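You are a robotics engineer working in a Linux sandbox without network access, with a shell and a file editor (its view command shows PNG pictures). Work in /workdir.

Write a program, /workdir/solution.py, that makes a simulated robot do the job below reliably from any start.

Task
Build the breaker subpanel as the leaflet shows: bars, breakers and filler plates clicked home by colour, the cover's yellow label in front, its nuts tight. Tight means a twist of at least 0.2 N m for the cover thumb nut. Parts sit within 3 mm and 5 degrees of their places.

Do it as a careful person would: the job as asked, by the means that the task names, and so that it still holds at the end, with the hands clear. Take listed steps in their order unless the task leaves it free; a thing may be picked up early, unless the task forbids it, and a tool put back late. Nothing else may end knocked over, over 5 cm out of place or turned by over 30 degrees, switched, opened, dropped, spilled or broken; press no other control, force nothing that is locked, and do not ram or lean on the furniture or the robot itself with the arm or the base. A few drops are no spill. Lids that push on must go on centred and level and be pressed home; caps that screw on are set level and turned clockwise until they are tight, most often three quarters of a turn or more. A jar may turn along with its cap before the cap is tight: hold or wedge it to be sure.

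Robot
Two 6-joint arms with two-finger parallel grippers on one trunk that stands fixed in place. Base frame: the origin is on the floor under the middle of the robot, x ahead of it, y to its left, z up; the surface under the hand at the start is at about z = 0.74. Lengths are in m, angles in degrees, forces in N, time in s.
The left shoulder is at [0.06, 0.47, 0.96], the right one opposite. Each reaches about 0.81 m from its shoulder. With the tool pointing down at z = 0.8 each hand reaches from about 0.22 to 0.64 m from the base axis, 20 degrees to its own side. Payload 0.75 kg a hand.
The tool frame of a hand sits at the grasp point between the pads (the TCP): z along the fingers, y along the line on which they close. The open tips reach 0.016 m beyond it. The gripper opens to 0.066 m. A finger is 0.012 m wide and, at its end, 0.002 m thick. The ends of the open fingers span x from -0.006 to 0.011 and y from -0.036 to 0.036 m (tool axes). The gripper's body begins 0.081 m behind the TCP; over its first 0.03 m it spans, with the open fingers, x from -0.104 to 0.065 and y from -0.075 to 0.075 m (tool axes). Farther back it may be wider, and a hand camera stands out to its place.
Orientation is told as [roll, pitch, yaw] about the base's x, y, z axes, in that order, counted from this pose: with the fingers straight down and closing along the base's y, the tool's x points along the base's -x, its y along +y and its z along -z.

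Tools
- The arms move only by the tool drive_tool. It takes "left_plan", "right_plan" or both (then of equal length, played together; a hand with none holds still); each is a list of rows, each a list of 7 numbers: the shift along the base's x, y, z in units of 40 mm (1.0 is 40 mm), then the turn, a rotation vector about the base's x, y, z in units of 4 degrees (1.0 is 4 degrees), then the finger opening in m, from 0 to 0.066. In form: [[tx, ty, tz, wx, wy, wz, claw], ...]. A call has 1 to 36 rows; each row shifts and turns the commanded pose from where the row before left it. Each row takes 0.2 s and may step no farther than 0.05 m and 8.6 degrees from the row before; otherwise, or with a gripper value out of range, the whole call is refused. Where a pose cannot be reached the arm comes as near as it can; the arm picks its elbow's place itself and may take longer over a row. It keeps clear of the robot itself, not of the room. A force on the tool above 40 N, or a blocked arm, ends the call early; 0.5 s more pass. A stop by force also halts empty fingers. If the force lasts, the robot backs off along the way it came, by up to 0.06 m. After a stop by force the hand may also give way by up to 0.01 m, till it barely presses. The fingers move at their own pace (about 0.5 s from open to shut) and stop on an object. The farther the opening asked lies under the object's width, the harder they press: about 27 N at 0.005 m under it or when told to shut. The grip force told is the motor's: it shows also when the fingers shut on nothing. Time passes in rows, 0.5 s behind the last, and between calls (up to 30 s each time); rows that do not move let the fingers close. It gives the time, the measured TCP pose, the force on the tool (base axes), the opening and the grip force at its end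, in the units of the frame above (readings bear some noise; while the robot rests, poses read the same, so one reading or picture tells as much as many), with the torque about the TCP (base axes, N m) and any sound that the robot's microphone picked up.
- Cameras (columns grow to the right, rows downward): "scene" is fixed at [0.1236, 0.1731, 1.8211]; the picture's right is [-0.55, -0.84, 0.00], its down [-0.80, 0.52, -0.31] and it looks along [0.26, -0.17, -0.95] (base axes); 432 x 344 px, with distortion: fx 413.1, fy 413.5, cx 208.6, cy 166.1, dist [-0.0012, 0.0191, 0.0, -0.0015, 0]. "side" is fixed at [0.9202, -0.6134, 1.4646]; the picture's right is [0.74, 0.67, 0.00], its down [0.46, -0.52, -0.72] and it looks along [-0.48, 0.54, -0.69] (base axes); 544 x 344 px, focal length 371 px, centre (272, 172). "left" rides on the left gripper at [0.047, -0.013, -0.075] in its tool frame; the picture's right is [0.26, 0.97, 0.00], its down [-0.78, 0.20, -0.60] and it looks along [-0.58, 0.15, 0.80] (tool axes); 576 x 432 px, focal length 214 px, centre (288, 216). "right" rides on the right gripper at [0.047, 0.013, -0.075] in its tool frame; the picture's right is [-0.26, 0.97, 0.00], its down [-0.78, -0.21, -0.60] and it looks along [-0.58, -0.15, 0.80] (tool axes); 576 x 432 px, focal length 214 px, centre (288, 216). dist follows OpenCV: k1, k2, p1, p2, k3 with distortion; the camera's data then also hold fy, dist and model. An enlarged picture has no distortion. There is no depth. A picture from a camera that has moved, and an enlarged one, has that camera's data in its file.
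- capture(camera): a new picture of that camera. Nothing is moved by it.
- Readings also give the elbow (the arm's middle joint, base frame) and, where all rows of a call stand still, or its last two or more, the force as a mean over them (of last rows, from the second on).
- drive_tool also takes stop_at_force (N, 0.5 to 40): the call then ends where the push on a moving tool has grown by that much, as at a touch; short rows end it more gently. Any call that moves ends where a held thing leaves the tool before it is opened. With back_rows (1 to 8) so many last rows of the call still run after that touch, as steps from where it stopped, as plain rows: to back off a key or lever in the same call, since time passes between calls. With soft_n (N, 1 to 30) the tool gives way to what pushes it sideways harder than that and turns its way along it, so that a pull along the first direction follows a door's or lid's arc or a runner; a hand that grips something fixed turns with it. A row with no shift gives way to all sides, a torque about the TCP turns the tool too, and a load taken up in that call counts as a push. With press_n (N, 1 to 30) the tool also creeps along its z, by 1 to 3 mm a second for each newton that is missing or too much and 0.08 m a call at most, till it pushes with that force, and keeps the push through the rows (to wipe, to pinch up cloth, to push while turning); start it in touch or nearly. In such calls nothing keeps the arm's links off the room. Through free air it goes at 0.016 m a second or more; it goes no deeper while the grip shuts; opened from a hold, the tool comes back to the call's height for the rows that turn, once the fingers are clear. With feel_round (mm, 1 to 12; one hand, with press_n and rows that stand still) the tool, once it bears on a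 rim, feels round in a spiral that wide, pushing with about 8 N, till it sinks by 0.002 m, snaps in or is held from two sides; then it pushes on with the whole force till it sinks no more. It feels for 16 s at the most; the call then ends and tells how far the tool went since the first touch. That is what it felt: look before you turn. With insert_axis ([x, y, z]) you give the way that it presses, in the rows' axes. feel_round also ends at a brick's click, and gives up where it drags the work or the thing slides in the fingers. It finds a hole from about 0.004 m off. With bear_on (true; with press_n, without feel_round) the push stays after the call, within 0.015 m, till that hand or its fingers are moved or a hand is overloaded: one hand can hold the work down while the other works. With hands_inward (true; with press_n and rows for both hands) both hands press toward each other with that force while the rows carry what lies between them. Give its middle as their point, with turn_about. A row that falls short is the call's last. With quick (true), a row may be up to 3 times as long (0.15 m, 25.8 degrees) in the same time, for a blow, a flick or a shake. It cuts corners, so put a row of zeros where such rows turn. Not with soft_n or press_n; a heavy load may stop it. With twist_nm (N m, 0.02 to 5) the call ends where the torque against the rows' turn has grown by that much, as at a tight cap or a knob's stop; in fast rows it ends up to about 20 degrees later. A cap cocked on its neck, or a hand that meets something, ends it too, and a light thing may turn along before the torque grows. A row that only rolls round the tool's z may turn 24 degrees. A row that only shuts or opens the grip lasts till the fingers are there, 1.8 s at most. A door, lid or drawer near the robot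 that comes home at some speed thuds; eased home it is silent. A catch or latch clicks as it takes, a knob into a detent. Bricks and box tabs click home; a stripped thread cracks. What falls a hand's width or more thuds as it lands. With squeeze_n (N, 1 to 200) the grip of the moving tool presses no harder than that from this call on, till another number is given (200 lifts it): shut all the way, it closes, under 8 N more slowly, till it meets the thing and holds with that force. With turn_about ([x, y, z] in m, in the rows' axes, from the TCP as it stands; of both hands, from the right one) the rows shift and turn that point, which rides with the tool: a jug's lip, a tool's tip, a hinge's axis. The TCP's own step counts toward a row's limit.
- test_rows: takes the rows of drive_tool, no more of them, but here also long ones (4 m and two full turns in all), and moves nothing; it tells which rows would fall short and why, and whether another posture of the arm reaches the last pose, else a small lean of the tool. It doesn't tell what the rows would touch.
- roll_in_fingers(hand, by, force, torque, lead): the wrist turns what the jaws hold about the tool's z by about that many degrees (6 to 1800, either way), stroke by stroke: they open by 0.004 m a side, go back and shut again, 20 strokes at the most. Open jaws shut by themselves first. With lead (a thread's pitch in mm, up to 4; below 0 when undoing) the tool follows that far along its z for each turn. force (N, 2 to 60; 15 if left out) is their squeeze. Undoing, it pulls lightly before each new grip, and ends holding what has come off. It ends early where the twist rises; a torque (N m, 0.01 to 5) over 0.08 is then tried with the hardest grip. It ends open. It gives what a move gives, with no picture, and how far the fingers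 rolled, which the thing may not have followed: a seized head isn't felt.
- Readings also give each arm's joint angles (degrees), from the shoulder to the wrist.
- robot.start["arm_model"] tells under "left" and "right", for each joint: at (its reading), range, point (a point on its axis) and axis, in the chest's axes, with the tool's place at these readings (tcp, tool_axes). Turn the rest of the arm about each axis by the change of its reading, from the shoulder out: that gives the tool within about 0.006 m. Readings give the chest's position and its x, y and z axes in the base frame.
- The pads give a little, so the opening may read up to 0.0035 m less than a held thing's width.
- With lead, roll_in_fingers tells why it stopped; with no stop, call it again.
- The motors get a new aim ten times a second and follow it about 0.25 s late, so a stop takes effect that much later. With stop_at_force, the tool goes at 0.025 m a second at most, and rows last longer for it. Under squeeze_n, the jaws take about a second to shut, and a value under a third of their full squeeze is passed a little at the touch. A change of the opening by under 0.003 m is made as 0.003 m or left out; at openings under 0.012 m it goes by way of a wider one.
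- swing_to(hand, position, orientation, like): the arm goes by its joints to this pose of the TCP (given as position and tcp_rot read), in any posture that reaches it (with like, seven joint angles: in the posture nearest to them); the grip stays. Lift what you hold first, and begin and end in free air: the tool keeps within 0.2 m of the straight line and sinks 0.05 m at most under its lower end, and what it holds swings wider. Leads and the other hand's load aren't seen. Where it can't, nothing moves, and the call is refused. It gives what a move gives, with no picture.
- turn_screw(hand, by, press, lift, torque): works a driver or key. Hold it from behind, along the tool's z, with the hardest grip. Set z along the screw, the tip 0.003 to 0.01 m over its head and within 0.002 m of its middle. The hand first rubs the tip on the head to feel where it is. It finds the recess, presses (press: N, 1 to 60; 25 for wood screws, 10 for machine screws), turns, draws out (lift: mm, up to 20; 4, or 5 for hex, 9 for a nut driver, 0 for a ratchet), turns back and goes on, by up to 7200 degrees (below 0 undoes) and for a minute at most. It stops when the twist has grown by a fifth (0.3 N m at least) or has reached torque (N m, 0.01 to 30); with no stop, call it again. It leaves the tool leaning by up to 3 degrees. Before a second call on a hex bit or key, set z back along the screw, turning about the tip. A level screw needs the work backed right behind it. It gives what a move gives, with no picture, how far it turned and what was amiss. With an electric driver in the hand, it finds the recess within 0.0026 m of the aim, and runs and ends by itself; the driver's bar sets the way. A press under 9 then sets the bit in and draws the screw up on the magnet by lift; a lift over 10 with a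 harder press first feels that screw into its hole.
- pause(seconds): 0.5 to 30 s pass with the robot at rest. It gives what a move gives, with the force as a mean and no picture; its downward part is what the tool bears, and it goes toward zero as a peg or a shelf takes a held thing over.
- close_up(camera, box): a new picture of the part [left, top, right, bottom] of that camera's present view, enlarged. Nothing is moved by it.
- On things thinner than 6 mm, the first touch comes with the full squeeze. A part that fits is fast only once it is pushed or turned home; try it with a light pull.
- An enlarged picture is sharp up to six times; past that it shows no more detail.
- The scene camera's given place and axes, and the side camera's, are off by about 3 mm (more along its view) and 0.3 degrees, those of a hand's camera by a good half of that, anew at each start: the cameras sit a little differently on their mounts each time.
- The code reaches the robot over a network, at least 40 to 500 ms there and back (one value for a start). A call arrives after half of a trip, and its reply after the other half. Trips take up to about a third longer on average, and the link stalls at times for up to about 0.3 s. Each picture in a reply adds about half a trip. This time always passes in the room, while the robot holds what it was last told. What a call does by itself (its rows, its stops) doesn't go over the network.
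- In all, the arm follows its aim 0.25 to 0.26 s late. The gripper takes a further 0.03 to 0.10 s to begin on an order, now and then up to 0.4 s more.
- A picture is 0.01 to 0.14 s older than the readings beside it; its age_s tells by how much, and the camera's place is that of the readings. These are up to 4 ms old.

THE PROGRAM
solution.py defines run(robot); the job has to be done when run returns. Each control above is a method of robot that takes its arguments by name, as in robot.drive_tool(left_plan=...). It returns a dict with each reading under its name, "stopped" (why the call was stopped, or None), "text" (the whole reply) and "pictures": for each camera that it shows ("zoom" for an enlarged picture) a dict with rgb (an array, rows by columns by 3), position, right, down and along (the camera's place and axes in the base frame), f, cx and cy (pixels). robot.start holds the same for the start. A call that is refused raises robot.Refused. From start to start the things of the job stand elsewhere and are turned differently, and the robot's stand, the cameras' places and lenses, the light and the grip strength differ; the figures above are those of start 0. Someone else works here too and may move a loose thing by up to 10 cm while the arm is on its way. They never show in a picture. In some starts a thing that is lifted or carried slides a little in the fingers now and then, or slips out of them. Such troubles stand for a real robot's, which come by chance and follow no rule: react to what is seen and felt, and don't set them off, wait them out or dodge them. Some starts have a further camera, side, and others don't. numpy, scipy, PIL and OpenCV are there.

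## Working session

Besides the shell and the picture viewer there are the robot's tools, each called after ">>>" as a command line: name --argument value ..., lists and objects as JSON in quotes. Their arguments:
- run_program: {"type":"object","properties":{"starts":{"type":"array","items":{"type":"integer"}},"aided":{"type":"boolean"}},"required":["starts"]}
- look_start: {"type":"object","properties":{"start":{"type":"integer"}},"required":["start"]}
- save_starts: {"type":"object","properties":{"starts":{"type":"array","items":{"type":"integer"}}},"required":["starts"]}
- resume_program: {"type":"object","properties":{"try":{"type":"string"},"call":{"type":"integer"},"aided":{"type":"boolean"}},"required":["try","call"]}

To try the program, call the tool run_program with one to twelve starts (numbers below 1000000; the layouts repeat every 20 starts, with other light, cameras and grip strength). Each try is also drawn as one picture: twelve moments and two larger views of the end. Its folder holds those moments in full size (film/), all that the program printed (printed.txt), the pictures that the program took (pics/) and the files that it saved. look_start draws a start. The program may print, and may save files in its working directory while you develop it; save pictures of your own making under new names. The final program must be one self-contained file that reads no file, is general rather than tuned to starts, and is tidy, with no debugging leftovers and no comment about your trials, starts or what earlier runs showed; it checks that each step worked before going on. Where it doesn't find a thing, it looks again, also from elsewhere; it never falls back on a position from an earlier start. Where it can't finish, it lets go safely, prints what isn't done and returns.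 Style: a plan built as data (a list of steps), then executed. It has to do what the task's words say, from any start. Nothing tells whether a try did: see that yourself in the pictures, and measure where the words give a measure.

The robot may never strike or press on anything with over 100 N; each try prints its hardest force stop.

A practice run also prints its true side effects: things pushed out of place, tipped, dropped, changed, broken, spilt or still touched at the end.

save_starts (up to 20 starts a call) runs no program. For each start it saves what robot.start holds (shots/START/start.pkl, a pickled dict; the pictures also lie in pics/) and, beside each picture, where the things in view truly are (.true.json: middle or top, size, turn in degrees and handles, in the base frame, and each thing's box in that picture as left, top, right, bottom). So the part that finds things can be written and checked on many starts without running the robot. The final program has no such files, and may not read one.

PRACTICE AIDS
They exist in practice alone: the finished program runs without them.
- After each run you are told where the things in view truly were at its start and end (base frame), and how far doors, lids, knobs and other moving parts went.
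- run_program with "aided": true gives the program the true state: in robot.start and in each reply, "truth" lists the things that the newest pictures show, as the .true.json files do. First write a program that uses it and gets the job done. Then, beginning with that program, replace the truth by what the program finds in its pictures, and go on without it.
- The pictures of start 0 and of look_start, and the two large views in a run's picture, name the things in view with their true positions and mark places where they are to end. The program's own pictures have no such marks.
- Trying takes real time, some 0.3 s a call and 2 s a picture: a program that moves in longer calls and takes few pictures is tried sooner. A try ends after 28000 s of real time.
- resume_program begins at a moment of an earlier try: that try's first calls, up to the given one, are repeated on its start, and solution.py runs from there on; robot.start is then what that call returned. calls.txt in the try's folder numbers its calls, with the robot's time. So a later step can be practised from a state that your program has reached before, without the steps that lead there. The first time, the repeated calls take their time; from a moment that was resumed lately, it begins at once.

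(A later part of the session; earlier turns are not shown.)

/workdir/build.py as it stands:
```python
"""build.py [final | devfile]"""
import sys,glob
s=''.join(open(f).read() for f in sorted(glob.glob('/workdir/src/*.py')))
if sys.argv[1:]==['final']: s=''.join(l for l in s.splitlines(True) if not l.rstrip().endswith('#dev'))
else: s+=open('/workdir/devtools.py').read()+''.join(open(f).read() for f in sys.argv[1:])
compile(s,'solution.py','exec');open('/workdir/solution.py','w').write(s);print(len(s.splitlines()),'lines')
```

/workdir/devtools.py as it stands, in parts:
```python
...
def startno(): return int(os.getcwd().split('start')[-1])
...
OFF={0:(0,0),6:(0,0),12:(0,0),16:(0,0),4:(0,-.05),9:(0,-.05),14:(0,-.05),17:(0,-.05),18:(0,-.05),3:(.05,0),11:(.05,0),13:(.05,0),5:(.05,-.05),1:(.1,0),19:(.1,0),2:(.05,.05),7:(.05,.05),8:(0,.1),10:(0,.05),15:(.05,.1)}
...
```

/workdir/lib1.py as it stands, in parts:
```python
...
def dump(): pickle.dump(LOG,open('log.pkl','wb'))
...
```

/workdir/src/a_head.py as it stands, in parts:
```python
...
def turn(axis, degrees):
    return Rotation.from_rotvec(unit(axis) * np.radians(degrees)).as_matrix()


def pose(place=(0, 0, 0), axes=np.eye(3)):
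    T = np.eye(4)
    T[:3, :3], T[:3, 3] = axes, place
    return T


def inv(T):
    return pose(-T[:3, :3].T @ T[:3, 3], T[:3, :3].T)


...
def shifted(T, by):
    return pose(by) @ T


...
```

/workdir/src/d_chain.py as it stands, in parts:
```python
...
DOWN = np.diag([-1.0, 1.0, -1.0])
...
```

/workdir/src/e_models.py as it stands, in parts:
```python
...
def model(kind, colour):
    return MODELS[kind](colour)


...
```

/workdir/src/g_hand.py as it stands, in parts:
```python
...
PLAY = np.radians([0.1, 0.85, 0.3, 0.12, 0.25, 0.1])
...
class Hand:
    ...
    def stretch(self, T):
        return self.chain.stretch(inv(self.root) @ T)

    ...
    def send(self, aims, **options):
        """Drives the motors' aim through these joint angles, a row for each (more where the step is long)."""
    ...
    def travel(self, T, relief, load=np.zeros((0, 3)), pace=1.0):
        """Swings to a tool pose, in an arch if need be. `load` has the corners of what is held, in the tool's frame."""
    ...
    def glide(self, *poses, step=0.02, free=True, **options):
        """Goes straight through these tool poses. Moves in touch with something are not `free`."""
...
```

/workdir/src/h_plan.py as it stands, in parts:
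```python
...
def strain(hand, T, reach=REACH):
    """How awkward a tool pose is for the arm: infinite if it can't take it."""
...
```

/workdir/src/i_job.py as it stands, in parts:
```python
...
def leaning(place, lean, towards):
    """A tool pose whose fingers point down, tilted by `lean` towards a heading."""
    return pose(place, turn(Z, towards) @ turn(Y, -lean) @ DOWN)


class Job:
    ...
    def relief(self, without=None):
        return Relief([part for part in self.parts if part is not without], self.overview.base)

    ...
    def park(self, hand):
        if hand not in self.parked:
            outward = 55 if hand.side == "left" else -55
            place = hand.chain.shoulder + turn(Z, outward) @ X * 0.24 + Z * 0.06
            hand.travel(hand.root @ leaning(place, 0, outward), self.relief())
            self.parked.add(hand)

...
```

>>> run_program --starts '[5,23]' --aided true

```text
start 5: the program ran to its end; ended at 701 s after 374 calls; force stops 0; side effects: none; picture: runs/020_start5/film.png
truly, at the start (base frame, m): panel cover middle [0.535, -0.365, 0.773], turned -90.0 degrees; twenty amp breaker middle [0.498, 0.2, 0.786], turned -90.0 degrees; twenty amp breaker middle [0.61, 0.26, 0.786], turned -90.0 degrees; thirty amp breaker middle [0.368, 0.329, 0.764], turned 78.0 degrees; fifteen amp breaker middle [0.61, 0.14, 0.786], turned -90.0 degrees; fifteen amp breaker middle [0.61, 0.32, 0.786], turned -90.0 degrees; twenty amp breaker middle [0.386, 0.26, 0.786], turned -90.0 degrees; fifteen amp breaker middle [0.498, 0.26, 0.786], turned -90.0 degrees; thirty amp breaker middle [0.61, 0.2, 0.786], turned -90.0 degrees; twenty amp breaker middle [0.498, 0.32, 0.786], turned -90.0 degrees; fifteen amp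 breaker middle [0.498, 0.14, 0.786], turned -90.0 degrees; main breaker middle [0.37, 0.191, 0.778], turned 38.0 degrees; neutral bar middle [0.354, 0.054, 0.758], turned 145.0 degrees; ground bar middle [0.385, -0.081, 0.758], turned 29.0 degrees; cover thumb nut middle [0.367, -0.205, 0.759], turned -90.0 degrees; cover thumb nut middle [0.367, -0.263, 0.759], turned -90.0 degrees
truly, at the end (base frame, m): panel cover middle [0.535, -0.365, 0.773], turned -90.0 degrees; twenty amp breaker middle [0.583, -0.018, 0.799], turned -90.0 degrees; twenty amp breaker middle [0.61, 0.26, 0.786], turned -90.0 degrees; thirty amp breaker middle [0.368, 0.329, 0.764], turned 48.0 degrees; fifteen amp breaker middle [0.61, 0.14, 0.786], turned -90.0 degrees; fifteen amp breaker middle [0.61, 0.32, 0.786], turned -90.0 degrees; twenty amp breaker middle [0.583, -0.045, 0.799], turned -91.0 degrees; fifteen amp breaker middle [0.498, 0.26, 0.786], turned -90.0 degrees; thirty amp breaker middle [0.61, 0.2, 0.786], turned -90.0 degrees; twenty amp breaker middle [0.498, 0.32, 0.786], turned -90.0 degrees; fifteen amp breaker middle [0.498, 0.14, 0.786], turned -90.0 degrees; main breaker middle [0.583, 0.021, 0.799], turned 90.0 degrees; neutral bar middle [0.393, 0.094, 0.758], turned 9.0 degrees; ground bar middle [0.54, -0.166, 0.786], turned 90.0 degrees; cover thumb nut middle [0.367, -0.205, 0.759], turned -90.0 degrees; cover thumb nut middle [0.367, -0.263, 0.759], turned -90.0 degrees
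white bar: the fingers have missed it; looking again
white bar: the fingers have missed it; looking again
white bar: the fingers have missed it; looking again
white bar: the fingers have missed it; looking again
white bar: the fingers have missed it; looking again
white bar: the fingers have missed it; looking again
white bar: the fingers have missed it; looking again
Not done ('bar', 'white')
green bar: it is not where it was; looking again
green bar: the fingers have missed it; looking again

start 23: the program ran to its end; ended at 1353 s after 602 calls; force stops 0; side effects: none; picture: runs/020_start23/film.png
truly, at the start (base frame, m): panel cover middle [0.535, -0.315, 0.773], turned -90.0 degrees; twenty amp breaker middle [0.498, 0.25, 0.786], turned -90.0 degrees; twenty amp breaker middle [0.61, 0.31, 0.786], turned -90.0 degrees; thirty amp breaker middle [0.386, 0.37, 0.786], turned -90.0 degrees; fifteen amp breaker middle [0.61, 0.19, 0.786], turned -90.0 degrees; fifteen amp breaker middle [0.61, 0.37, 0.786], turned -90.0 degrees; twenty amp breaker middle [0.386, 0.31, 0.786], turned -90.0 degrees; fifteen amp breaker middle [0.498, 0.31, 0.786], turned -90.0 degrees; thirty amp breaker middle [0.61, 0.25, 0.786], turned -90.0 degrees; twenty amp breaker middle [0.498, 0.37, 0.786], turned -90.0 degrees; fifteen amp breaker middle [0.498, 0.19, 0.786], turned -90.0 degrees; main breaker middle [0.386, 0.232, 0.786], turned -90.0 degrees; neutral bar middle [0.37, 0.105, 0.76], turned 0.0 degrees; ground bar middle [0.37, -0.04, 0.76], turned 0.0 degrees; cover thumb nut middle [0.367, -0.155, 0.759], turned -90.0 degrees; cover thumb nut middle [0.367, -0.213, 0.759], turned -90.0 degrees
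truly, at the end (base frame, m): panel cover middle [0.597, -0.314, 0.773], turned -92.0 degrees; twenty amp breaker middle [0.498, 0.25, 0.786], turned -90.0 degrees; twenty amp breaker middle [0.61, 0.31, 0.786], turned -90.0 degrees; thirty amp breaker middle [0.386, 0.37, 0.786], turned -90.0 degrees; fifteen amp breaker middle [0.61, 0.19, 0.786], turned -90.0 degrees; fifteen amp breaker middle [0.61, 0.37, 0.786], turned -90.0 degrees; twenty amp breaker middle [0.386, 0.31, 0.786], turned -90.0 degrees; fifteen amp breaker middle [0.498, 0.31, 0.786], turned -90.0 degrees; thirty amp breaker middle [0.61, 0.25, 0.786], turned -90.0 degrees; twenty amp breaker middle [0.498, 0.37, 0.786], turned -90.0 degrees; fifteen amp breaker middle [0.498, 0.19, 0.786], turned -90.0 degrees; main breaker middle [0.386, 0.232, 0.786], turned -90.0 degrees; neutral bar middle [0.37, 0.105, 0.76], turned 0.0 degrees; ground bar middle [0.37, -0.04, 0.76], turned 0.0 degrees; cover thumb nut middle [0.45, -0.129, 0.815], turned -94.0 degrees; cover thumb nut middle [0.628, -0.129, 0.815], turned -2.0 degrees
orange filler: the fingers do not get to it; looking again
orange filler: the fingers do not get to it; looking again
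```

```bash
cd /workdir; cat runs/020_start23/log.txt | cut -c1-190 | head -120
```

```text
      short [ 0.8  0.3  0.6 -0.7 -0.6  0.5] n 10 s 0.356 []
      short [ 0.6  0.7  0.5 -0.9 -0.8  0.8] n 22 s 0.356 []
stock: searched [('bar', 'white'), ('bar', 'green'), ('main', 'yellow')] 20 have 20 [('blue breaker', np.True_, array([ 70.1, 365.8])), ('red breaker', np.True_, array([-42.2, 365.6])), ('si

HOP steel cover U cost 11 right w 11.7 lean 20 20 [  -5.1 -319.3   12.0] [ 0.0  0.0 53.0] t 7.6
      short [ 0.2 -0.6 -1.2  0.2  0.5  0.0] n 28 s 0.539 []
   look share 0.77 n 224 [ 5.6 -1.5  4.4]
   [pic 0 t 33]
      short [ 0.3 -0.9  1.3 -1.1 -2.0  0.7] n 12 s 0.511 []
   look share 0.76 n 478 [1.4 0.1 0.1]
   [pic 1 t 37]
      short [-0.2 -1.0  1.3  0.1 -1.8  1.0] n 16 s 0.548 []
   look share 0.82 n 529 [-0.7  1.2  0.9]
   [pic 2 t 42]
      short [ 0.0  1.0 -0.1 -1.1 -1.0  0.3] n 14 s 0.422 []
   look share 0.00 n 0 [0.0 0.0 0.0]
   [pic 3 t 47]
sight steel cover share 0.76 n 261 like 0.80 [ 0.3 -2.1 -1.0] [-0.3 -0.0 -0.1]
      TRUE panel cover [  -5.0 -320.0   21.0] yaw -90.0 tilt 0 foot 12
land [-1.7 -0.5 -0.9]
land [-1.3 -0.3 -0.4]
gripped 11.7 expected 11.7
      short [ 0.1 -0.9  0.1 -0.4 -0.3  1.9] n 7 s 0.421 []
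   heard/stopped right None stopped in row 6 (right hand): the arm was blocked; the commanded pose is now the measured one
   heard/stopped right None stopped in row 7 (right hand): the arm was blocked; the commanded pose is now the measured one
   look share 0.00 n 0 [0.0 0.0 0.0]
   [pic 4 t 59]
in hand share 0.13 n 29 [9.5 1.2 7.7] [ 2.1 -3.6 -2.4] at [  65.0 -299.3   79.3] [-5.0 -1.1 -7.7] w 13.9
      TRUE panel cover [  42.0 -305.0   54.0] yaw -90.0 tilt 18 foot 0
in hand share 0.72 n 190 [-13.5  -8.7 -27.2] [-10.7  -1.7   5.2] at [  42.0 -309.3   44.5] [-18.0  -0.3  -0.2] w 13.9
      TRUE panel cover [  42.0 -305.0   54.0] yaw -90.0 tilt 18 foot 0
   heard/stopped right None stopped in row 7 (right hand): the arm was blocked; the commanded pose is now the measured one
   heard/stopped right None stopped in row 18 (right hand): the arm was blocked; the commanded pose is now the measured one
lowered [  60.8 -313.5  -13.0] [-16.7  -0.1  -5.1]
      short [-0.0 -0.5  0.2 -0.3 -0.1 -1.8] n 5 s 0.498 []
   look share 0.00 n 0 [0.0 0.0 0.0]
   [pic 5 t 70]
sight steel cover share 0.10 n 22 like 0.42 [-2.5  0.1 -0.5] [-0.1 -1.0 -1.9]
      TRUE panel cover [  57.0 -319.0   21.0] yaw -92.0 tilt 0 foot 12
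RESULT steel cover [  60.8 -313.5  -13.0] [-16.7  -0.1  -5.1]

HOP silver nut U cost 9 right w 25.6 lean 0 0 [-172.9 -159.8   -0.0] [ -89.0 -134.0   55.0] t 69.8
   look share 0.69 n 192 [-0.0  1.3  0.2]
   [pic 6 t 75]
sight silver nut share 0.97 n 34 like 0.80 [-0.2 -0.5 -0.3] [-0.0  0.0  0.0]
      TRUE cover thumb nut [-173.0 -160.0    7.0] yaw -90.0 tilt 0 foot 0
land [-0.5 -0.2  0.1]
gripped 24.3 expected 25.6
   look share 0.39 n 128 [0.3 0.3 0.7]
   [pic 7 t 84]
in hand share 0.80 n 31 [0.6 0.0 0.1] [0.9 0.7 0.7] at [ -87.8 -133.4   86.6] [ 1.1  0.3 45.4] w 24.3
      TRUE cover thumb nut [ -88.0 -133.0   94.0] yaw -90.0 tilt 1 foot 87
land [ 0.3 -0.2  0.6]
lowered [0.8 0.4 5.8] [ 0.4 -0.3 -0.1]
   look share 0.41 n 169 [ 0.2 -0.0  0.4]
   [pic 8 t 91]
sight silver nut share 0.81 n 30 like 0.81 [-0.8  0.1  0.6] [-0.2  0.2 -0.0]
      TRUE cover thumb nut [ -89.0 -133.0   69.0] yaw -91.0 tilt 0 foot 62
RESULT silver nut [0.0 0.5 6.4] [ 0.2 -0.1 -0.1]
stroke 505 300 0.0
      short [ 0.7 -0.6  2.5 -1.8 -3.2  0.5] n 16 s 0.540 []
      short [ 0.3 -0.6  1.4 -0.9 -2.0  0.7] n 4 s 0.533 []
land [-1.0  0.1  1.7]
start [-1.0  0.1  1.7]
turned -205 w 24.3 [ 1.1 -2.8 -0.3] F [ 8.4  6.4 -4.7] M [0.15, -0.28, 0.1] 19.6
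   look share 0.41 n 178 [-0.6 -0.4 -0.8]
   [pic 9 t 112]
sight silver nut share 0.66 n 26 like 0.72 [-0.5 -0.1 -0.5] [-0.0 -0.2 -0.0]
      TRUE cover thumb nut [ -90.0 -134.0   68.0] yaw 75.0 tilt 0 foot 61
height 60.9
start [-2.1 -0.9  0.8]
turned -205 w 24.6 [-0.0 -0.5  0.7] F [3.5 1.9 0.0] M [0.1, -0.28, 0.12] 17.3
   look share 0.43 n 185 [-0.6 -0.1  0.0]
   [pic 10 t 138]
sight silver nut share 0.66 n 24 like 0.72 [-0.5 -0.0 -0.8] [-0.0 -0.2 -0.0]
      TRUE cover thumb nut [ -90.0 -134.0   68.0] yaw -133.0 tilt 0 foot 61
height 60.1
start [-0.7  0.2  0.4]
turned -205 w 24.6 [-0.5  0.1 -0.1] F [6.8 7.0 0.1] M [-0.06, -0.1, 0.08] 18.4
   look share 0.41 n 173 [-0.5 -0.2  0.3]
   [pic 11 t 165]
sight silver nut share 0.69 n 27 like 0.72 [-0.5 -0.1 -0.4] [ 0.0 -0.2 -0.0]
      TRUE cover thumb nut [ -90.0 -134.0   67.0] yaw 18.0 tilt 0 foot 60
height 59.7
start [-0.2 -0.4  0.3]
turned -204 w 24.8 [-1.0  0.3 -0.2] F [ 4.2  5.1 -0.5] M [0.1, -0.35, 0.12] 19.2
   look share 0.41 n 173 [-0.5 -0.4  0.3]
   [pic 12 t 191]
sight silver nut share 0.67 n 25 like 0.71 [-0.6 -0.1 -0.4] [-0.0 -0.2 -0.0]
      TRUE cover thumb nut [ -90.0 -134.0   67.0] yaw 169.0 tilt 0 foot 60
height 59.3
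start [-0.0 -1.2  0.1]
turned -205 w 24.8 [-1.2  0.5  0.3] F [ 8.3 10.2 -0.2] M [-0.15, 0.26, -0.01] 18.9
   look share 0.44 n 192 [-0.8 -0.5 -0.2]
   [pic 13 t 219]
sight silver nut share 0.71 n 24 like 0.72 [-0.7 -0.1 -0.2] [-0.0 -0.2  0.0]
      TRUE cover thumb nut [ -90.0 -134.0   66.0] yaw -42.0 tilt 0 foot 59
height 59.0
start [ 1.0 -0.8  0.4]
turned -204 w 24.8 [-1.6  1.3  0.5] F [ 5.7  5.4 -0.6] M [-0.09, -0.17, 0.07] 19.1
   look share 0.43 n 183 [-0.5 -0.7  0.1]
   [pic 14 t 244]
sight silver nut share 0.71 n 26 like 0.73 [-0.5 -0.0 -0.5] [ 0.0 -0.1  0.0]
      TRUE cover thumb nut [ -90.0 -134.0   66.0] yaw 108.0 tilt 0 foot 59
height 58.5
start [ 0.5 -1.9  0.5]
turned -205 w 24.8 [-1.4  1.1  0.4] F [6.0 6.9 0.2] M [-0.13, -0.04, 0.09] 18.7
   look share 0.42 n 181 [-0.5 -0.5 -0.2]
   [pic 15 t 271]
sight silver nut share 0.71 n 25 like 0.71 [-0.5  0.1 -0.5] [-0.1 -0.1  0.0]
      TRUE cover thumb nut [ -90.0 -135.0   65.0] yaw -102.0 tilt 0 foot 58
height 58.0
start [-0.0 -0.7 -0.5]
turned -205 w 25.0 [-0.8  0.2 -0.7] F [9.2 8.7 1.3] M [-0.09, 0.13, 0.01] 19.3
   look share 0.41 n 173 [-0.8 -0.7  0.1]
   [pic 16 t 298]
sight silver nut share 0.63 n 23 like 0.70 [-0.8  0.0 -0.5] [-0.1 -0.3 -0.0]
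      TRUE cover thumb nut [ -90.0 -135.0   64.0] yaw 47.0 tilt 0 foot 57
height 57.5
start [ 0.8 -1.7 -0.4]
```

View /workdir/runs/020_start23/film.png

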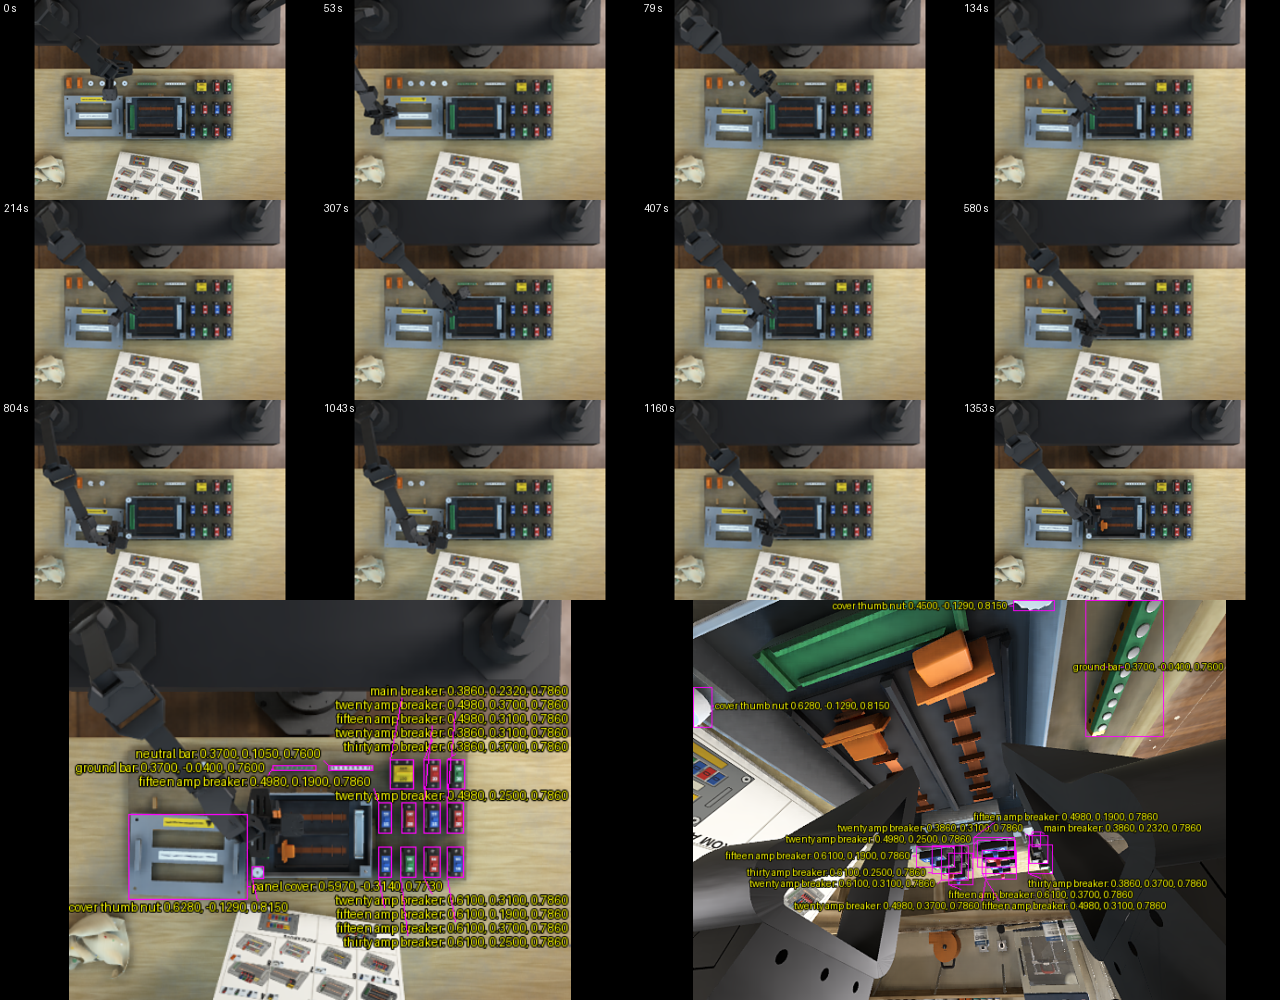

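```bash
cd /workdir
grep -v "pic \|look share\|^sight\|^start\|short" runs/020_start23/log.txt | cut -c1-150 | sed -n '48,75p'; echo ...; grep -v "pic \|look share\|^sight\|^start" runs/020_start23/log.txt | cut -c1-170 | awk '/HOP silver nut U cost 14/{f=1} f' | (head -24; echo ...; grep -v "^height" | tail -n +50 | head -50)
```

```text
      TRUE cover thumb nut [ -90.0 -134.0   66.0] yaw 108.0 tilt 0 foot 59
height 58.5
turned -205 w 24.8 [-1.4  1.1  0.4] F [6.0 6.9 0.2] M [-0.13, -0.04, 0.09] 18.7
      TRUE cover thumb nut [ -90.0 -135.0   65.0] yaw -102.0 tilt 0 foot 58
height 58.0
turned -205 w 25.0 [-0.8  0.2 -0.7] F [9.2 8.7 1.3] M [-0.09, 0.13, 0.01] 19.3
      TRUE cover thumb nut [ -90.0 -135.0   64.0] yaw 47.0 tilt 0 foot 57
height 57.5
turned -204 w 24.6 [-1.9  1.5  0.2] F [7.0 7.7 0.3] M [-0.11, -0.03, 0.07] 18.9
      TRUE cover thumb nut [ -90.0 -135.0   64.0] yaw -162.0 tilt 0 foot 57
height 56.8
turned -204 w 24.8 [-1.9  2.1  0.9] F [ 1.5  1.7 -0.5] M [0.02, -0.21, 0.07] 18.6
      TRUE cover thumb nut [ -90.0 -135.0   63.0] yaw -12.0 tilt 0 foot 56
height 56.3
turned -204 w 24.5 [-3.9  5.2  0.9] F [ 8.4 10.4  0.2] M [-0.09, 0.23, 0.05] 17.7
   heard/stopped right None stopped in row 2 (right hand): the held thing left the tool; the commanded pose is now the measured one
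      TRUE cover thumb nut [ -89.0 -134.0   63.0] yaw -86.0 tilt 0 foot 56
height 55.9
   heard/stopped right None stopped in row 36 (right hand): the held thing left the tool; the commanded pose is now the measured one
turned -182 w 0.0 [ 14.7 -11.7   4.1] F [2.6 1.8 1.3] M [-0.14, 0.04, 0.01] 25.4
      TRUE cover thumb nut [ -91.0 -134.0   63.0] yaw -94.0 tilt 0 foot 56
height 56.1
turned -204 w 24.8 [0.5 0.3 3.6] F [ 6.8  6.6 -4.5] M [0.08, -0.04, 0.2] 18.4
   heard/stopped right None stopped in row 2 (right hand): the held thing left the tool; the commanded pose is now the measured one
      TRUE cover thumb nut [ -91.0 -134.0   63.0] yaw -94.0 tilt 0 foot 56
height 56.1
   heard/stopped right None stopped in row 34 (right hand): the held thing left the tool; the commanded pose is now the measured one
turned -166 w 0.0 [-16.5   4.7   1.4] F [2.7 3.2 0.4] M [-0.18, 0.16, 0.02] 25.3
...
HOP silver nut U cost 14 right w 25.6 lean 35 35 [-172.9 -217.7   -0.0] [  89.0 -134.0   55.0] t 497.2
      short [ 0.0 -1.2  2.9 -0.4 -3.5  1.8] n 23 s 0.459 []
      short [-0.2 -0.1  1.1 -0.3 -2.7  0.2] n 6 s 0.447 []
      TRUE cover thumb nut [-174.0 -218.0    7.0] yaw -90.0 tilt 0 foot 0
      short [-0.1  0.1 -0.1  0.1 -1.5 -0.0] n 4 s 0.444 []
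land [-1.8 -4.7  2.8]
land [ 0.5  0.5 -1.2]
gripped 24.8 expected 25.6
      short [ 0.1 -1.9  2.6 -2.2 -3.3  1.1] n 16 s 0.560 []
      short [ 0.1 -1.2  2.1 -0.9 -2.6  0.2] n 3 s 0.558 []
in hand share 0.72 n 30 [ 0.4 -0.2 -0.9] [-0.5  0.5  0.3] at [  88.1 -133.2   83.4] [-0.0  2.6 29.8] w 24.8
      TRUE cover thumb nut [  87.0 -134.0   91.0] yaw 0.0 tilt 2 foot 83
      short [ 0.1  0.0  0.6 -0.8 -1.3  0.5] n 3 s 0.551 []
land [-1.1 -0.2  1.9]
      short [ 0.0  0.6 -0.8  0.1  0.8  0.1] n 3 s 0.548 []
land [-0.0 -0.5  2.8]
      short [-0.1 -0.4  0.8 -0.0 -0.6  0.1] n 3 s 0.553 []
land [-0.4 -0.4  1.4]
lowered [1.1 0.0 7.0] [ 0.4 -0.5 -0.5]
      TRUE cover thumb nut [  89.0 -134.0   69.0] yaw -1.0 tilt 0 foot 62
RESULT silver nut [0.3 0.0 6.2] [-0.3 -0.0 -0.5]
stroke 440 345 39.99999999999999
      short [ 0.3 -0.8  1.7 -1.2 -1.6 -1.0] n 11 s 0.593 []
land [ 0.1 -2.6 -1.4]
...
      TRUE cover thumb nut [  89.0 -134.0   63.0] yaw -1.0 tilt 0 foot 56
turned -95 w 24.8 [-0.5  1.7 -0.4] F [-11.7 -10.0   0.0] M [0.36, -0.04, 0.22] 19.1
      TRUE cover thumb nut [  89.0 -134.0   63.0] yaw -1.0 tilt 0 foot 56
turned -94 w 24.6 [1.5 0.8 0.4] F [-11.3 -10.4   1.5] M [0.38, -0.04, 0.25] 18.8
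      TRUE cover thumb nut [  88.0 -134.0   63.0] yaw -2.0 tilt 0 foot 56
turned -95 w 24.6 [ 1.7  0.3 -0.5] F [-11.3 -11.2   1.3] M [0.22, -0.16, 0.32] 18.3
      TRUE cover thumb nut [  89.0 -134.0   63.0] yaw -1.0 tilt 0 foot 56
turned -95 w 24.8 [-0.1  1.0 -0.2] F [-10.8 -11.1   0.1] M [0.24, -0.19, 0.27] 19.3
      TRUE cover thumb nut [  88.0 -134.0   63.0] yaw -2.0 tilt 0 foot 56
      short [-0.1 -4.7  7.3  0.7 -2.6  2.8] n 4 s 0.605 ['right hand out of reach, approached as far as the arm can: row 2 (row 2: joint 2 at its end (1 is at the shoulde

HOP orange filler U cost 20 right w 11.8 lean 40 40 [-174.8 -390.5    0.0] [ 43.0 -78.7  50.0] t 1218.0
      short [-0.8  0.4  0.5  0.5 -0.7 -1.1] n 20 s 0.212 []
land [-0.6  0.5 -1.5]
gripped 10.9 expected 11.8
      short [ 0.4  0.7 -0.1  1.0  0.5 -0.6] n 7 s 0.208 []
      short [-0.0 -1.7  0.6 -0.0 -0.5  0.0] n 16 s 0.565 []
in hand share 0.61 n 61 [ 0.7 -0.3 -0.9] [-1.1 -0.0 -0.0] at [ 44.3 -83.1  71.2] [-1.2  0.0  0.2] w 10.9
land [-0.5 -1.1 -3.8]
      short [ 0.1 -0.7  1.0 -0.5 -0.7  0.7] n 4 s 0.564 []
land [-0.0  0.2  3.1]
      short [-0.1  0.0 -0.7  0.4  0.7 -0.5] n 3 s 0.561 []
land [-1.2  0.3  1.9]
lowered [-0.1  0.1 -1.1] [ 0.1  0.1 -0.1]
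press 4 [-1.6 -0.7 -5.0] [ 0.3  0.4 -0.3] F [-0.2  0.3  2.5]  
press 8 [ -4.4  -1.5 -14.7] [ 0.2  1.4 -0.5] F [-1.9 -0.9  2.4]  
press 12 [ -5.0  -1.6 -24.5] [ 0.1  1.6 -0.6] F [-1.4 -0.6  2.5]  
press 15 [ -3.4  -1.2 -27.4] [-0.5  1.2 -0.2] F [-8.2 -7.8  7.7]  
press 18 [ -0.9   0.9 -27.5] [ 0.2  0.2 -0.2] F [-2.5 -1.9  9.2]  
press 21 [  0.3   1.0 -27.5] [ 0.2 -0.3  0.1] F [-0.4 -0.6 13.6]  
press 24 [  0.4   0.7 -27.4] [ 0.6 -0.2 -0.2] F [ 0.3 -2.0 14.9]  
press 27 [  0.1   0.6 -27.2] [ 1.0  0.3 -0.3] F [ 2.1  0.2 15.8]  
press 30 [ -0.1   0.6 -27.1] [ 0.8  0.4 -0.2] F [ 2.0  0.0 18.9]  
press 30 [ -0.5   0.5 -27.1] [ 0.4  0.3 -0.4] F [-1.1 -3.2 18.2]  
RESULT orange filler False [ -1.3   0.4 -28.2] [ 0.5  0.4 -0.5]

HOP orange filler U cost 13 right w 31.4 lean 20 20 [-174.6 -445.8   -0.0] [-43.0 -78.7  50.0] t 1258.9
      short [ 0.1  0.9  2.8 -0.2 -5.7 -2.2] n 19 s 0.340 []
      short [ 0.1  0.2  1.3  0.8 -4.5 -1.7] n 7 s 0.318 []
      short [ 0.2  1.1  0.1 -0.0 -4.2  0.2] n 4 s 0.311 []
land [-9.1  6.2  8.9]
      short [-0.0 -0.3  0.3  0.3 -2.2 -0.5] n 3 s 0.314 []
      short [-0.1  1.2  0.3 -0.8 -1.2  1.1] n 4 s 0.312 []
land [3.0 3.9 8.6]
      short [ 0.1 -1.1 -0.1  0.5 -0.2 -0.6] n 3 s 0.312 []
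      short [ 0.3  1.2  0.2 -0.5  0.2  0.6] n 3 s 0.311 []
land [ 6.8 -1.8  7.3]
      short [-0.2 -1.0 -0.2  0.3 -0.3 -0.4] n 3 s 0.312 []
      short [-0.0  1.3  0.3 -0.4 -0.3  0.5] n 3 s 0.312 []
land [5.7 1.0 8.2]
```

```bash
cd /workdir
grep -v "pic \|look share\|short" runs/020_start5/log.txt | cut -c1-170 | (head -34; echo ...; awk '/HOP green bar/{f=1} f' | head -95)
```

```text
stock: searched [('bar', 'white'), ('bar', 'green'), ('main', 'yellow')] 20 have 20 [('steel cover', np.True_, array([  -5.1, -320.2])), ('blue breaker', np.True_, array(

HOP white bar L cost 30 right w 17.3 lean 20 52 [-180.6  104.5    6.0] [-160.0   80.0    5.0] t 10.0
sight white bar share 0.45 n 59 like 0.84 [-0.8 -0.3  0.5] [ 0.1 -0.1 -0.3]
      TRUE neutral bar [-186.0   99.0    6.0] yaw 145.0 tilt 90 foot 0
land [-0.4 -1.2  0.2]
gripped 0.0 expected 17.3
PRINT white bar: the fingers have missed it; looking again
stock: searched [('bar', 'white')] 1 have 20 [('white bar', np.False_, array([-175.4,  111.1]))]

HOP white bar L cost 30 right w 17.3 lean 20 52 [-169.7  117.0    6.0] [-160.0   80.0    5.0] t 70.8
sight white bar share 0.46 n 60 like 0.82 [-0.8  0.0  0.1] [ 0.1 -0.1 -0.3]
      TRUE neutral bar [-175.0  112.0    6.0] yaw 29.0 tilt 90 foot 0
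land [1.2 0.5 2.9]
land [-1.8  0.1  2.3]
land [1.0 0.6 3.9]
land [-1.5 -2.3 -0.2]
gripped 0.0 expected 17.3
PRINT white bar: the fingers have missed it; looking again
stock: searched [] 0 have 20 []

HOP white bar L cost 30 left w 17.3 lean 20 52 [-164.8  122.4    6.1] [-160.0  120.0    5.0] t 5.2
sight white bar share 0.62 n 65 like 0.73 [-1.0 -0.4  1.3] [0.2 0.0 0.6]
      TRUE neutral bar [-170.0  117.0    6.0] yaw 29.0 tilt 90 foot 0
land [ 0.7 -0.5  1.2]
gripped 0.0 expected 17.3
PRINT white bar: the fingers have missed it; looking again
stock: searched [('bar', 'white')] 1 have 20 [('white bar', np.False_, array([-162.3,  124.5]))]

HOP white bar L cost 29 left w 17.3 lean 20 52 [-156.4  130.2    6.0] [-160.0  120.0    5.0] t 159.1
sight white bar share 0.60 n 62 like 0.64 [-1.1 -0.3  1.3] [0.2 0.0 0.7]
      TRUE neutral bar [-162.0  125.0    6.0] yaw 28.0 tilt 90 foot 0
land [-1.0  0.7  0.4]
gripped 0.0 expected 17.3
...
```

```bash
cd /workdir && grep -v "pic \|look share\|short" runs/020_start5/log.txt | cut -c1-170 | awk '/HOP green bar/{f=1} f' | grep -v "^press" | head -100
```

```text
HOP green bar L cost 23 right w 17.3 lean 22 53 [-148.1  -32.0    6.0] [-160.0  -40.0    5.0] t 115.1
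sight green bar share 0.02 n 2 like 0.25 [-2.0 -1.6 -0.0] [ 0.0 -0.0  0.5]
PRINT green bar: it is not where it was; looking again
stock: searched [('bar', 'green')] 1 have 20 [('green bar', np.False_, array([-162.4,  -90.8]))]

HOP green bar L cost 24 right w 17.3 lean 20 52 [-155.1  -87.0    6.0] [-160.0  -80.0    5.0] t 308.8
sight green bar share 0.39 n 62 like 0.88 [-0.7 -1.0  1.2] [0.1 0.1 0.4]
      TRUE ground bar [-162.0  -91.0    6.0] yaw 29.0 tilt 90 foot 0
land [ 0.1 -1.8 -2.4]
land [-1.3  1.8 -0.6]
land [-0.3 -1.6 -0.5]
gripped 0.0 expected 17.3
PRINT green bar: the fingers have missed it; looking again
stock: searched [('bar', 'green')] 1 have 20 [('green bar', np.False_, array([-146.9,  -81.3]))]

HOP green bar L cost 23 right w 17.3 lean 22 53 [-139.6  -77.5    6.0] [-160.0  -80.0    5.0] t 346.1
sight green bar share 0.37 n 55 like 0.86 [-0.9 -1.4  0.9] [0.0 0.1 0.5]
      TRUE ground bar [-146.0  -81.0    6.0] yaw 28.0 tilt 90 foot 0
land [-0.5  0.2 -0.3]
gripped 15.6 expected 17.3
in hand share 0.44 n 66 [0.8 0.2 1.9] [-3.5 -4.5 -0.3] at [-159.7  -79.1   28.1] [11.4  8.4 59.5] w 14.8
      TRUE ground bar [-157.0  -82.0   34.0] yaw 150.0 tilt 30 foot 23
set [ 0.1  0.2 -0.8]
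sight green bar share 0.52 n 51 like 0.81 [-0.8 -0.2  0.3] [0.0 0.0 1.0]
      TRUE ground bar [-161.0  -80.0    8.0] yaw 151.0 tilt 0 foot 0

HOP green bar U cost 10 right w 12.3 lean 10 10 [-160.8  -80.2    0.3] [   0.0 -121.0   25.0] t 387.1
sight green bar share 0.63 n 105 like 0.81 [-0.2  0.1  0.4] [-0.0 -0.0 -0.4]
      TRUE ground bar [-161.0  -80.0    8.0] yaw 151.0 tilt 0 foot 0
land [-0.3 -1.3  0.5]
gripped 10.9 expected 12.3
in hand share 0.52 n 58 [ 0.6 -0.1  0.3] [-0.8 -1.4  0.2] at [  -0.0 -121.0   51.1] [-1.1 -2.1  0.5] w 10.9
      TRUE ground bar [  -1.0 -121.0   58.0] yaw 90.0 tilt 1 foot 49
land [ 1.1 -0.1 -1.9]
land [-1.0 -1.3  3.1]
land [0.4 0.1 1.1]
lowered [1.2 0.4 3.0] [ 0.1 -0.2 -0.1]
   heard/stopped right snap None
sight green bar share 0.73 n 88 like 0.83 [-0.6  0.0  0.6] [-0.1  0.4 -0.3]
      TRUE ground bar [   0.0 -121.0   34.0] yaw 90.0 tilt 0 foot 26
RESULT green bar True [-0.1 -0.0  2.3] [-0.1  0.4 -0.3]

HOP yellow main L cost 43 left w 43.4 lean 20 70 [-178.3  202.9   25.4] [-160.0  240.0    0.0] t 285.4
sight yellow main share 0.75 n 125 like 0.88 [ 1.0  1.7 -0.4] [-0.3  0.2  0.8]
      TRUE main breaker [-170.0  236.0   26.0] yaw 35.0 tilt 90 foot 0
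land [-1.9  0.5 -0.8]
land [ 0.1  0.2 -1.5]
gripped 43.7 expected 43.4
in hand share 0.78 n 147 [-0.9  1.3 -2.1] [-0.6  2.4  0.0] at [-161.9  239.7   16.4] [ 2.9  2.5 89.0] w 43.7
      TRUE main breaker [-160.0  236.0   53.0] yaw 178.0 tilt 1 foot 18
set [ 0.7 -0.7 -0.7]
sight yellow main share 0.78 n 197 like 0.87 [ 1.0 -2.3 -1.0] [ 0.6  0.0 -1.5]
      TRUE main breaker [-159.0  233.0   34.0] yaw 178.0 tilt 0 foot 0

HOP yellow main U cost 22 left w 38.1 lean 51 50 [-159.0  237.7   -1.0] [43.0 65.5 11.0] t 465.7
sight yellow main share 0.73 n 130 like 0.91 [-0.5 -3.8  0.0] [-0.0 -0.0 -0.2]
      TRUE main breaker [-159.0  233.0   34.0] yaw 178.0 tilt 0 foot 0
land [0.2 0.7 2.0]
land [0.0 0.2 0.3]
gripped 38.6 expected 38.1
in hand share 0.68 n 104 [-3.0  1.9  0.8] [0.5 1.2 0.1] at [36.8 63.2 38.0] [  4.5   0.7 179.5] w 38.6
      TRUE main breaker [39.0 63.0 72.0] yaw 89.0 tilt 3 foot 36
land [-3.6 -0.2 -1.1]
land [ 0.4 -1.0  5.5]
land [-0.8  0.1  3.7]
land [0.9 1.8 6.7]
lowered [-0.0  0.7  2.5] [-0.2 -0.4 -0.1]
   heard/stopped left snap None
sight yellow main share 0.70 n 109 like 0.91 [-0.1  0.2  1.1] [ 0.7 -0.1  0.0]
      TRUE main breaker [43.0 66.0 47.0] yaw 90.0 tilt 0 foot 12
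RESULT yellow main True [-0.1  0.0  1.5] [-0.1 -0.1  0.0]

HOP red breaker U cost 34 left w 12 lean 0 0 [-42.2 244.7   0.0] [-160.0   80.0    0.0] t 517.2
sight red breaker share 0.64 n 77 like 0.86 [ 0.1  0.2 -0.1] [ 0.1 -0.0  0.0]
      TRUE twenty amp breaker [-42.0 245.0  34.0] yaw -90.0 tilt 0 foot 0
land [-0.9  2.0 14.5]
land [-5.0  2.6  5.9]
land [-2.0  1.2 -0.6]
gripped 12.5 expected 12
in hand share 0.72 n 100 [-0.6 -0.2  0.2] [-1.5  0.5  0.2] at [-162.5   78.1   21.2] [ -2.2  -0.3 -30.0] w 12.5
      TRUE twenty amp breaker [-163.0   79.0   57.0] yaw -120.0 tilt 3 foot 22
set [0.1 0.5 0.9]
sight red breaker share 0.71 n 94 like 0.88 [-1.2  1.8 -0.7] [-0.1 -0.1  0.2]
      TRUE twenty amp breaker [-162.0   82.0   34.0] yaw -120.0 tilt 0 foot 0

HOP red breaker U cost 24 right w 14.3 lean 40 40 [-161.2   81.8   -0.7] [43.0 26.2 11.0] t 433.2
sight red breaker share 0.65 n 167 like 0.85 [-0.7 -0.6  0.7] [-0.4  0.2 -0.3]
      TRUE twenty amp breaker [-162.0   82.0   34.0] yaw -120.0 tilt 0 foot 0
land [-0.1 -0.0  1.6]
gripped 14.0 expected 14.3
in hand share 0.71 n 198 [-0.4 -0.4 -0.6] [-0.1  0.6  0.1] at [40.0 24.4 41.1] [1.1 1.1 0.3] w 14.0
      TRUE twenty amp breaker [41.0 25.0 76.0] yaw -90.0 tilt 2 foot 41
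land [-1.6 -0.2 -2.1]
land [ 0.5 -0.4  3.4]
land [2.0 0.2 4.9]
land [-1.5  0.7  5.3]
lowered [ 1.4 -0.1  3.3] [ 0.2 -0.3  0.1]
   heard/stopped right snap None
sight red breaker share 0.73 n 157 like 0.87 [-0.2 -0.5  1.1] [-0.4 -0.5 -0.4]
      TRUE twenty amp breaker [43.0 27.0 47.0] yaw -90.0 tilt 0 foot 12
```

```bash
cd /workdir
cat > dev2.py <<'E'
def run(robot):
    s=startno();job=Job(robot);rng=np.random.default_rng(s);L=[]
    o=OFF[s%20];base=inv(pose((.49+o[0],.005+o[1],.752)))
    for h in job.hands: h.base=job.overview.base=base
    rel=job.relief()
    def play(h,postures,tag):
        aims,last=[],h.joints
        for q in postures:
            h.lag=np.clip(h.lag+20*(q-last),-PLAY,PLAY);aims.append(q+h.lag);last=q
        ok=h.send(aims)
        L.append(dict(side=h.side,tag=tag,aim=h.aim.copy(),told=h.told,lag=h.lag.copy(),q=h.reading[h.side+'_joint angles'],ok=ok,short='out of reach' in h.reading['text'],qa=h.aimed,qm=h.joints,text=h.reading['text'][:300]))
    for h in job.hands:
        h.play=lambda p,free=True,h=h: play(h,p,'x')
        job.park(h)
    for h in job.hands:
        job.parked.discard(h);m=1 if h.side=='left' else -1
        if s>=20:
            T=h.aim;robot.swing_to(hand=h.side,position=T[:3,3].tolist(),orientation=Rotation.from_matrix(T[:3,:3]@DOWN).as_euler('xyz',degrees=True).tolist())
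        for i in range(28):
            while 1:
                T=leaning((rng.uniform(-.18,.1),m*rng.uniform(-.1,.42),.17),rng.uniform(0,50),rng.uniform(-180,180))@pose(axes=turn(Z,rng.choice([0,0,90,-90,180])))
                if strain(h,T)<12 and strain(h,shifted(T,-Z*.06))<12 and (h.stretch(T)>.5 or i%2): break
            h.travel(T,rel);h.glide(shifted(T,-Z*.04));h.glide(shifted(T,-Z*.06));h.glide(T)
        job.park(h)
    pickle.dump(L,open('L.pkl','wb'))
E
python3 build.py dev2.py
```

```text
1594 lines
```

>>> run_program --starts '[3,24]'

```text
start 3: the program ran to its end; ended at 623 s after 232 calls; force stops 0; side effects: none; picture: runs/021_start3/film.png
truly, at the start (base frame, m): panel cover middle [0.535, -0.315, 0.773], turned -90.0 degrees; twenty amp breaker middle [0.498, 0.25, 0.786], turned -90.0 degrees; twenty amp breaker middle [0.61, 0.31, 0.786], turned -90.0 degrees; thirty amp breaker middle [0.386, 0.37, 0.786], turned -90.0 degrees; fifteen amp breaker middle [0.61, 0.19, 0.786], turned -90.0 degrees; fifteen amp breaker middle [0.61, 0.37, 0.786], turned -90.0 degrees; twenty amp breaker middle [0.386, 0.31, 0.786], turned -90.0 degrees; fifteen amp breaker middle [0.498, 0.31, 0.786], turned -90.0 degrees; thirty amp breaker middle [0.61, 0.25, 0.786], turned -90.0 degrees; twenty amp breaker middle [0.498, 0.37, 0.786], turned -90.0 degrees; fifteen amp breaker middle [0.498, 0.19, 0.786], turned -90.0 degrees; main breaker middle [0.386, 0.232, 0.786], turned -90.0 degrees; neutral bar middle [0.37, 0.105, 0.76], turned 0.0 degrees; ground bar middle [0.37, -0.04, 0.76], turned 0.0 degrees; cover thumb nut middle [0.367, -0.155, 0.759], turned -90.0 degrees; cover thumb nut middle [0.367, -0.213,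 0.759], turned -90.0 degrees
truly, at the end (base frame, m): panel cover middle [0.535, -0.315, 0.773], turned -90.0 degrees; twenty amp breaker middle [0.498, 0.25, 0.786], turned -90.0 degrees; twenty amp breaker middle [0.61, 0.31, 0.786], turned -90.0 degrees; thirty amp breaker middle [0.386, 0.37, 0.786], turned -90.0 degrees; fifteen amp breaker middle [0.61, 0.19, 0.786], turned -90.0 degrees; fifteen amp breaker middle [0.61, 0.37, 0.786], turned -90.0 degrees; twenty amp breaker middle [0.386, 0.31, 0.786], turned -90.0 degrees; fifteen amp breaker middle [0.498, 0.31, 0.786], turned -90.0 degrees; thirty amp breaker middle [0.61, 0.25, 0.786], turned -90.0 degrees; twenty amp breaker middle [0.498, 0.37, 0.786], turned -90.0 degrees; fifteen amp breaker middle [0.498, 0.19, 0.786], turned -90.0 degrees; main breaker middle [0.386, 0.232, 0.786], turned -90.0 degrees; neutral bar middle [0.37, 0.105, 0.76], turned 0.0 degrees; ground bar middle [0.37, -0.04, 0.76], turned 0.0 degrees; cover thumb nut middle [0.367, -0.155, 0.759], turned -90.0 degrees; cover thumb nut middle [0.367, -0.213, 0.759], turned -90.0 degrees

start 24: the program ran to its end; ended at 553 s after 235 calls; force stops 0; side effects: none; picture: runs/021_start24/film.png
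truly, at the start (base frame, m): panel cover middle [0.485, -0.365, 0.773], turned -90.0 degrees; twenty amp breaker middle [0.448, 0.2, 0.786], turned -90.0 degrees; twenty amp breaker middle [0.56, 0.26, 0.786], turned -90.0 degrees; thirty amp breaker middle [0.336, 0.32, 0.786], turned -90.0 degrees; fifteen amp breaker middle [0.56, 0.14, 0.786], turned -90.0 degrees; fifteen amp breaker middle [0.56, 0.32, 0.786], turned -90.0 degrees; twenty amp breaker middle [0.336, 0.26, 0.786], turned -90.0 degrees; fifteen amp breaker middle [0.448, 0.26, 0.786], turned -90.0 degrees; thirty amp breaker middle [0.542, 0.195, 0.764], turned 19.0 degrees; twenty amp breaker middle [0.448, 0.32, 0.786], turned -90.0 degrees; fifteen amp breaker middle [0.448, 0.14, 0.786], turned -90.0 degrees; main breaker middle [0.348, 0.198, 0.778], turned 34.0 degrees; neutral bar middle [0.32, 0.055, 0.76], turned 0.0 degrees; ground bar middle [0.32, -0.09, 0.76], turned 0.0 degrees; cover thumb nut middle [0.317, -0.205, 0.759], turned -90.0 degrees; cover thumb nut middle [0.317, -0.263, 0.759], turned -90.0 degrees
truly, at the end (base frame, m): panel cover middle [0.485, -0.365, 0.773], turned -90.0 degrees; twenty amp breaker middle [0.448, 0.2, 0.786], turned -90.0 degrees; twenty amp breaker middle [0.56, 0.26, 0.786], turned -90.0 degrees; thirty amp breaker middle [0.336, 0.32, 0.786], turned -90.0 degrees; fifteen amp breaker middle [0.56, 0.14, 0.786], turned -90.0 degrees; fifteen amp breaker middle [0.56, 0.32, 0.786], turned -90.0 degrees; twenty amp breaker middle [0.336, 0.26, 0.786], turned -90.0 degrees; fifteen amp breaker middle [0.448, 0.26, 0.786], turned -90.0 degrees; thirty amp breaker middle [0.542, 0.195, 0.764], turned 19.0 degrees; twenty amp breaker middle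 [0.448, 0.32, 0.786], turned -90.0 degrees; fifteen amp breaker middle [0.448, 0.14, 0.786], turned -90.0 degrees; main breaker middle [0.348, 0.198, 0.778], turned 34.0 degrees; neutral bar middle [0.32, 0.055, 0.76], turned 0.0 degrees; ground bar middle [0.32, -0.09, 0.76], turned 0.0 degrees; cover thumb nut middle [0.317, -0.205, 0.759], turned -90.0 degrees; cover thumb nut middle [0.317, -0.263, 0.759], turned -90.0 degrees
```

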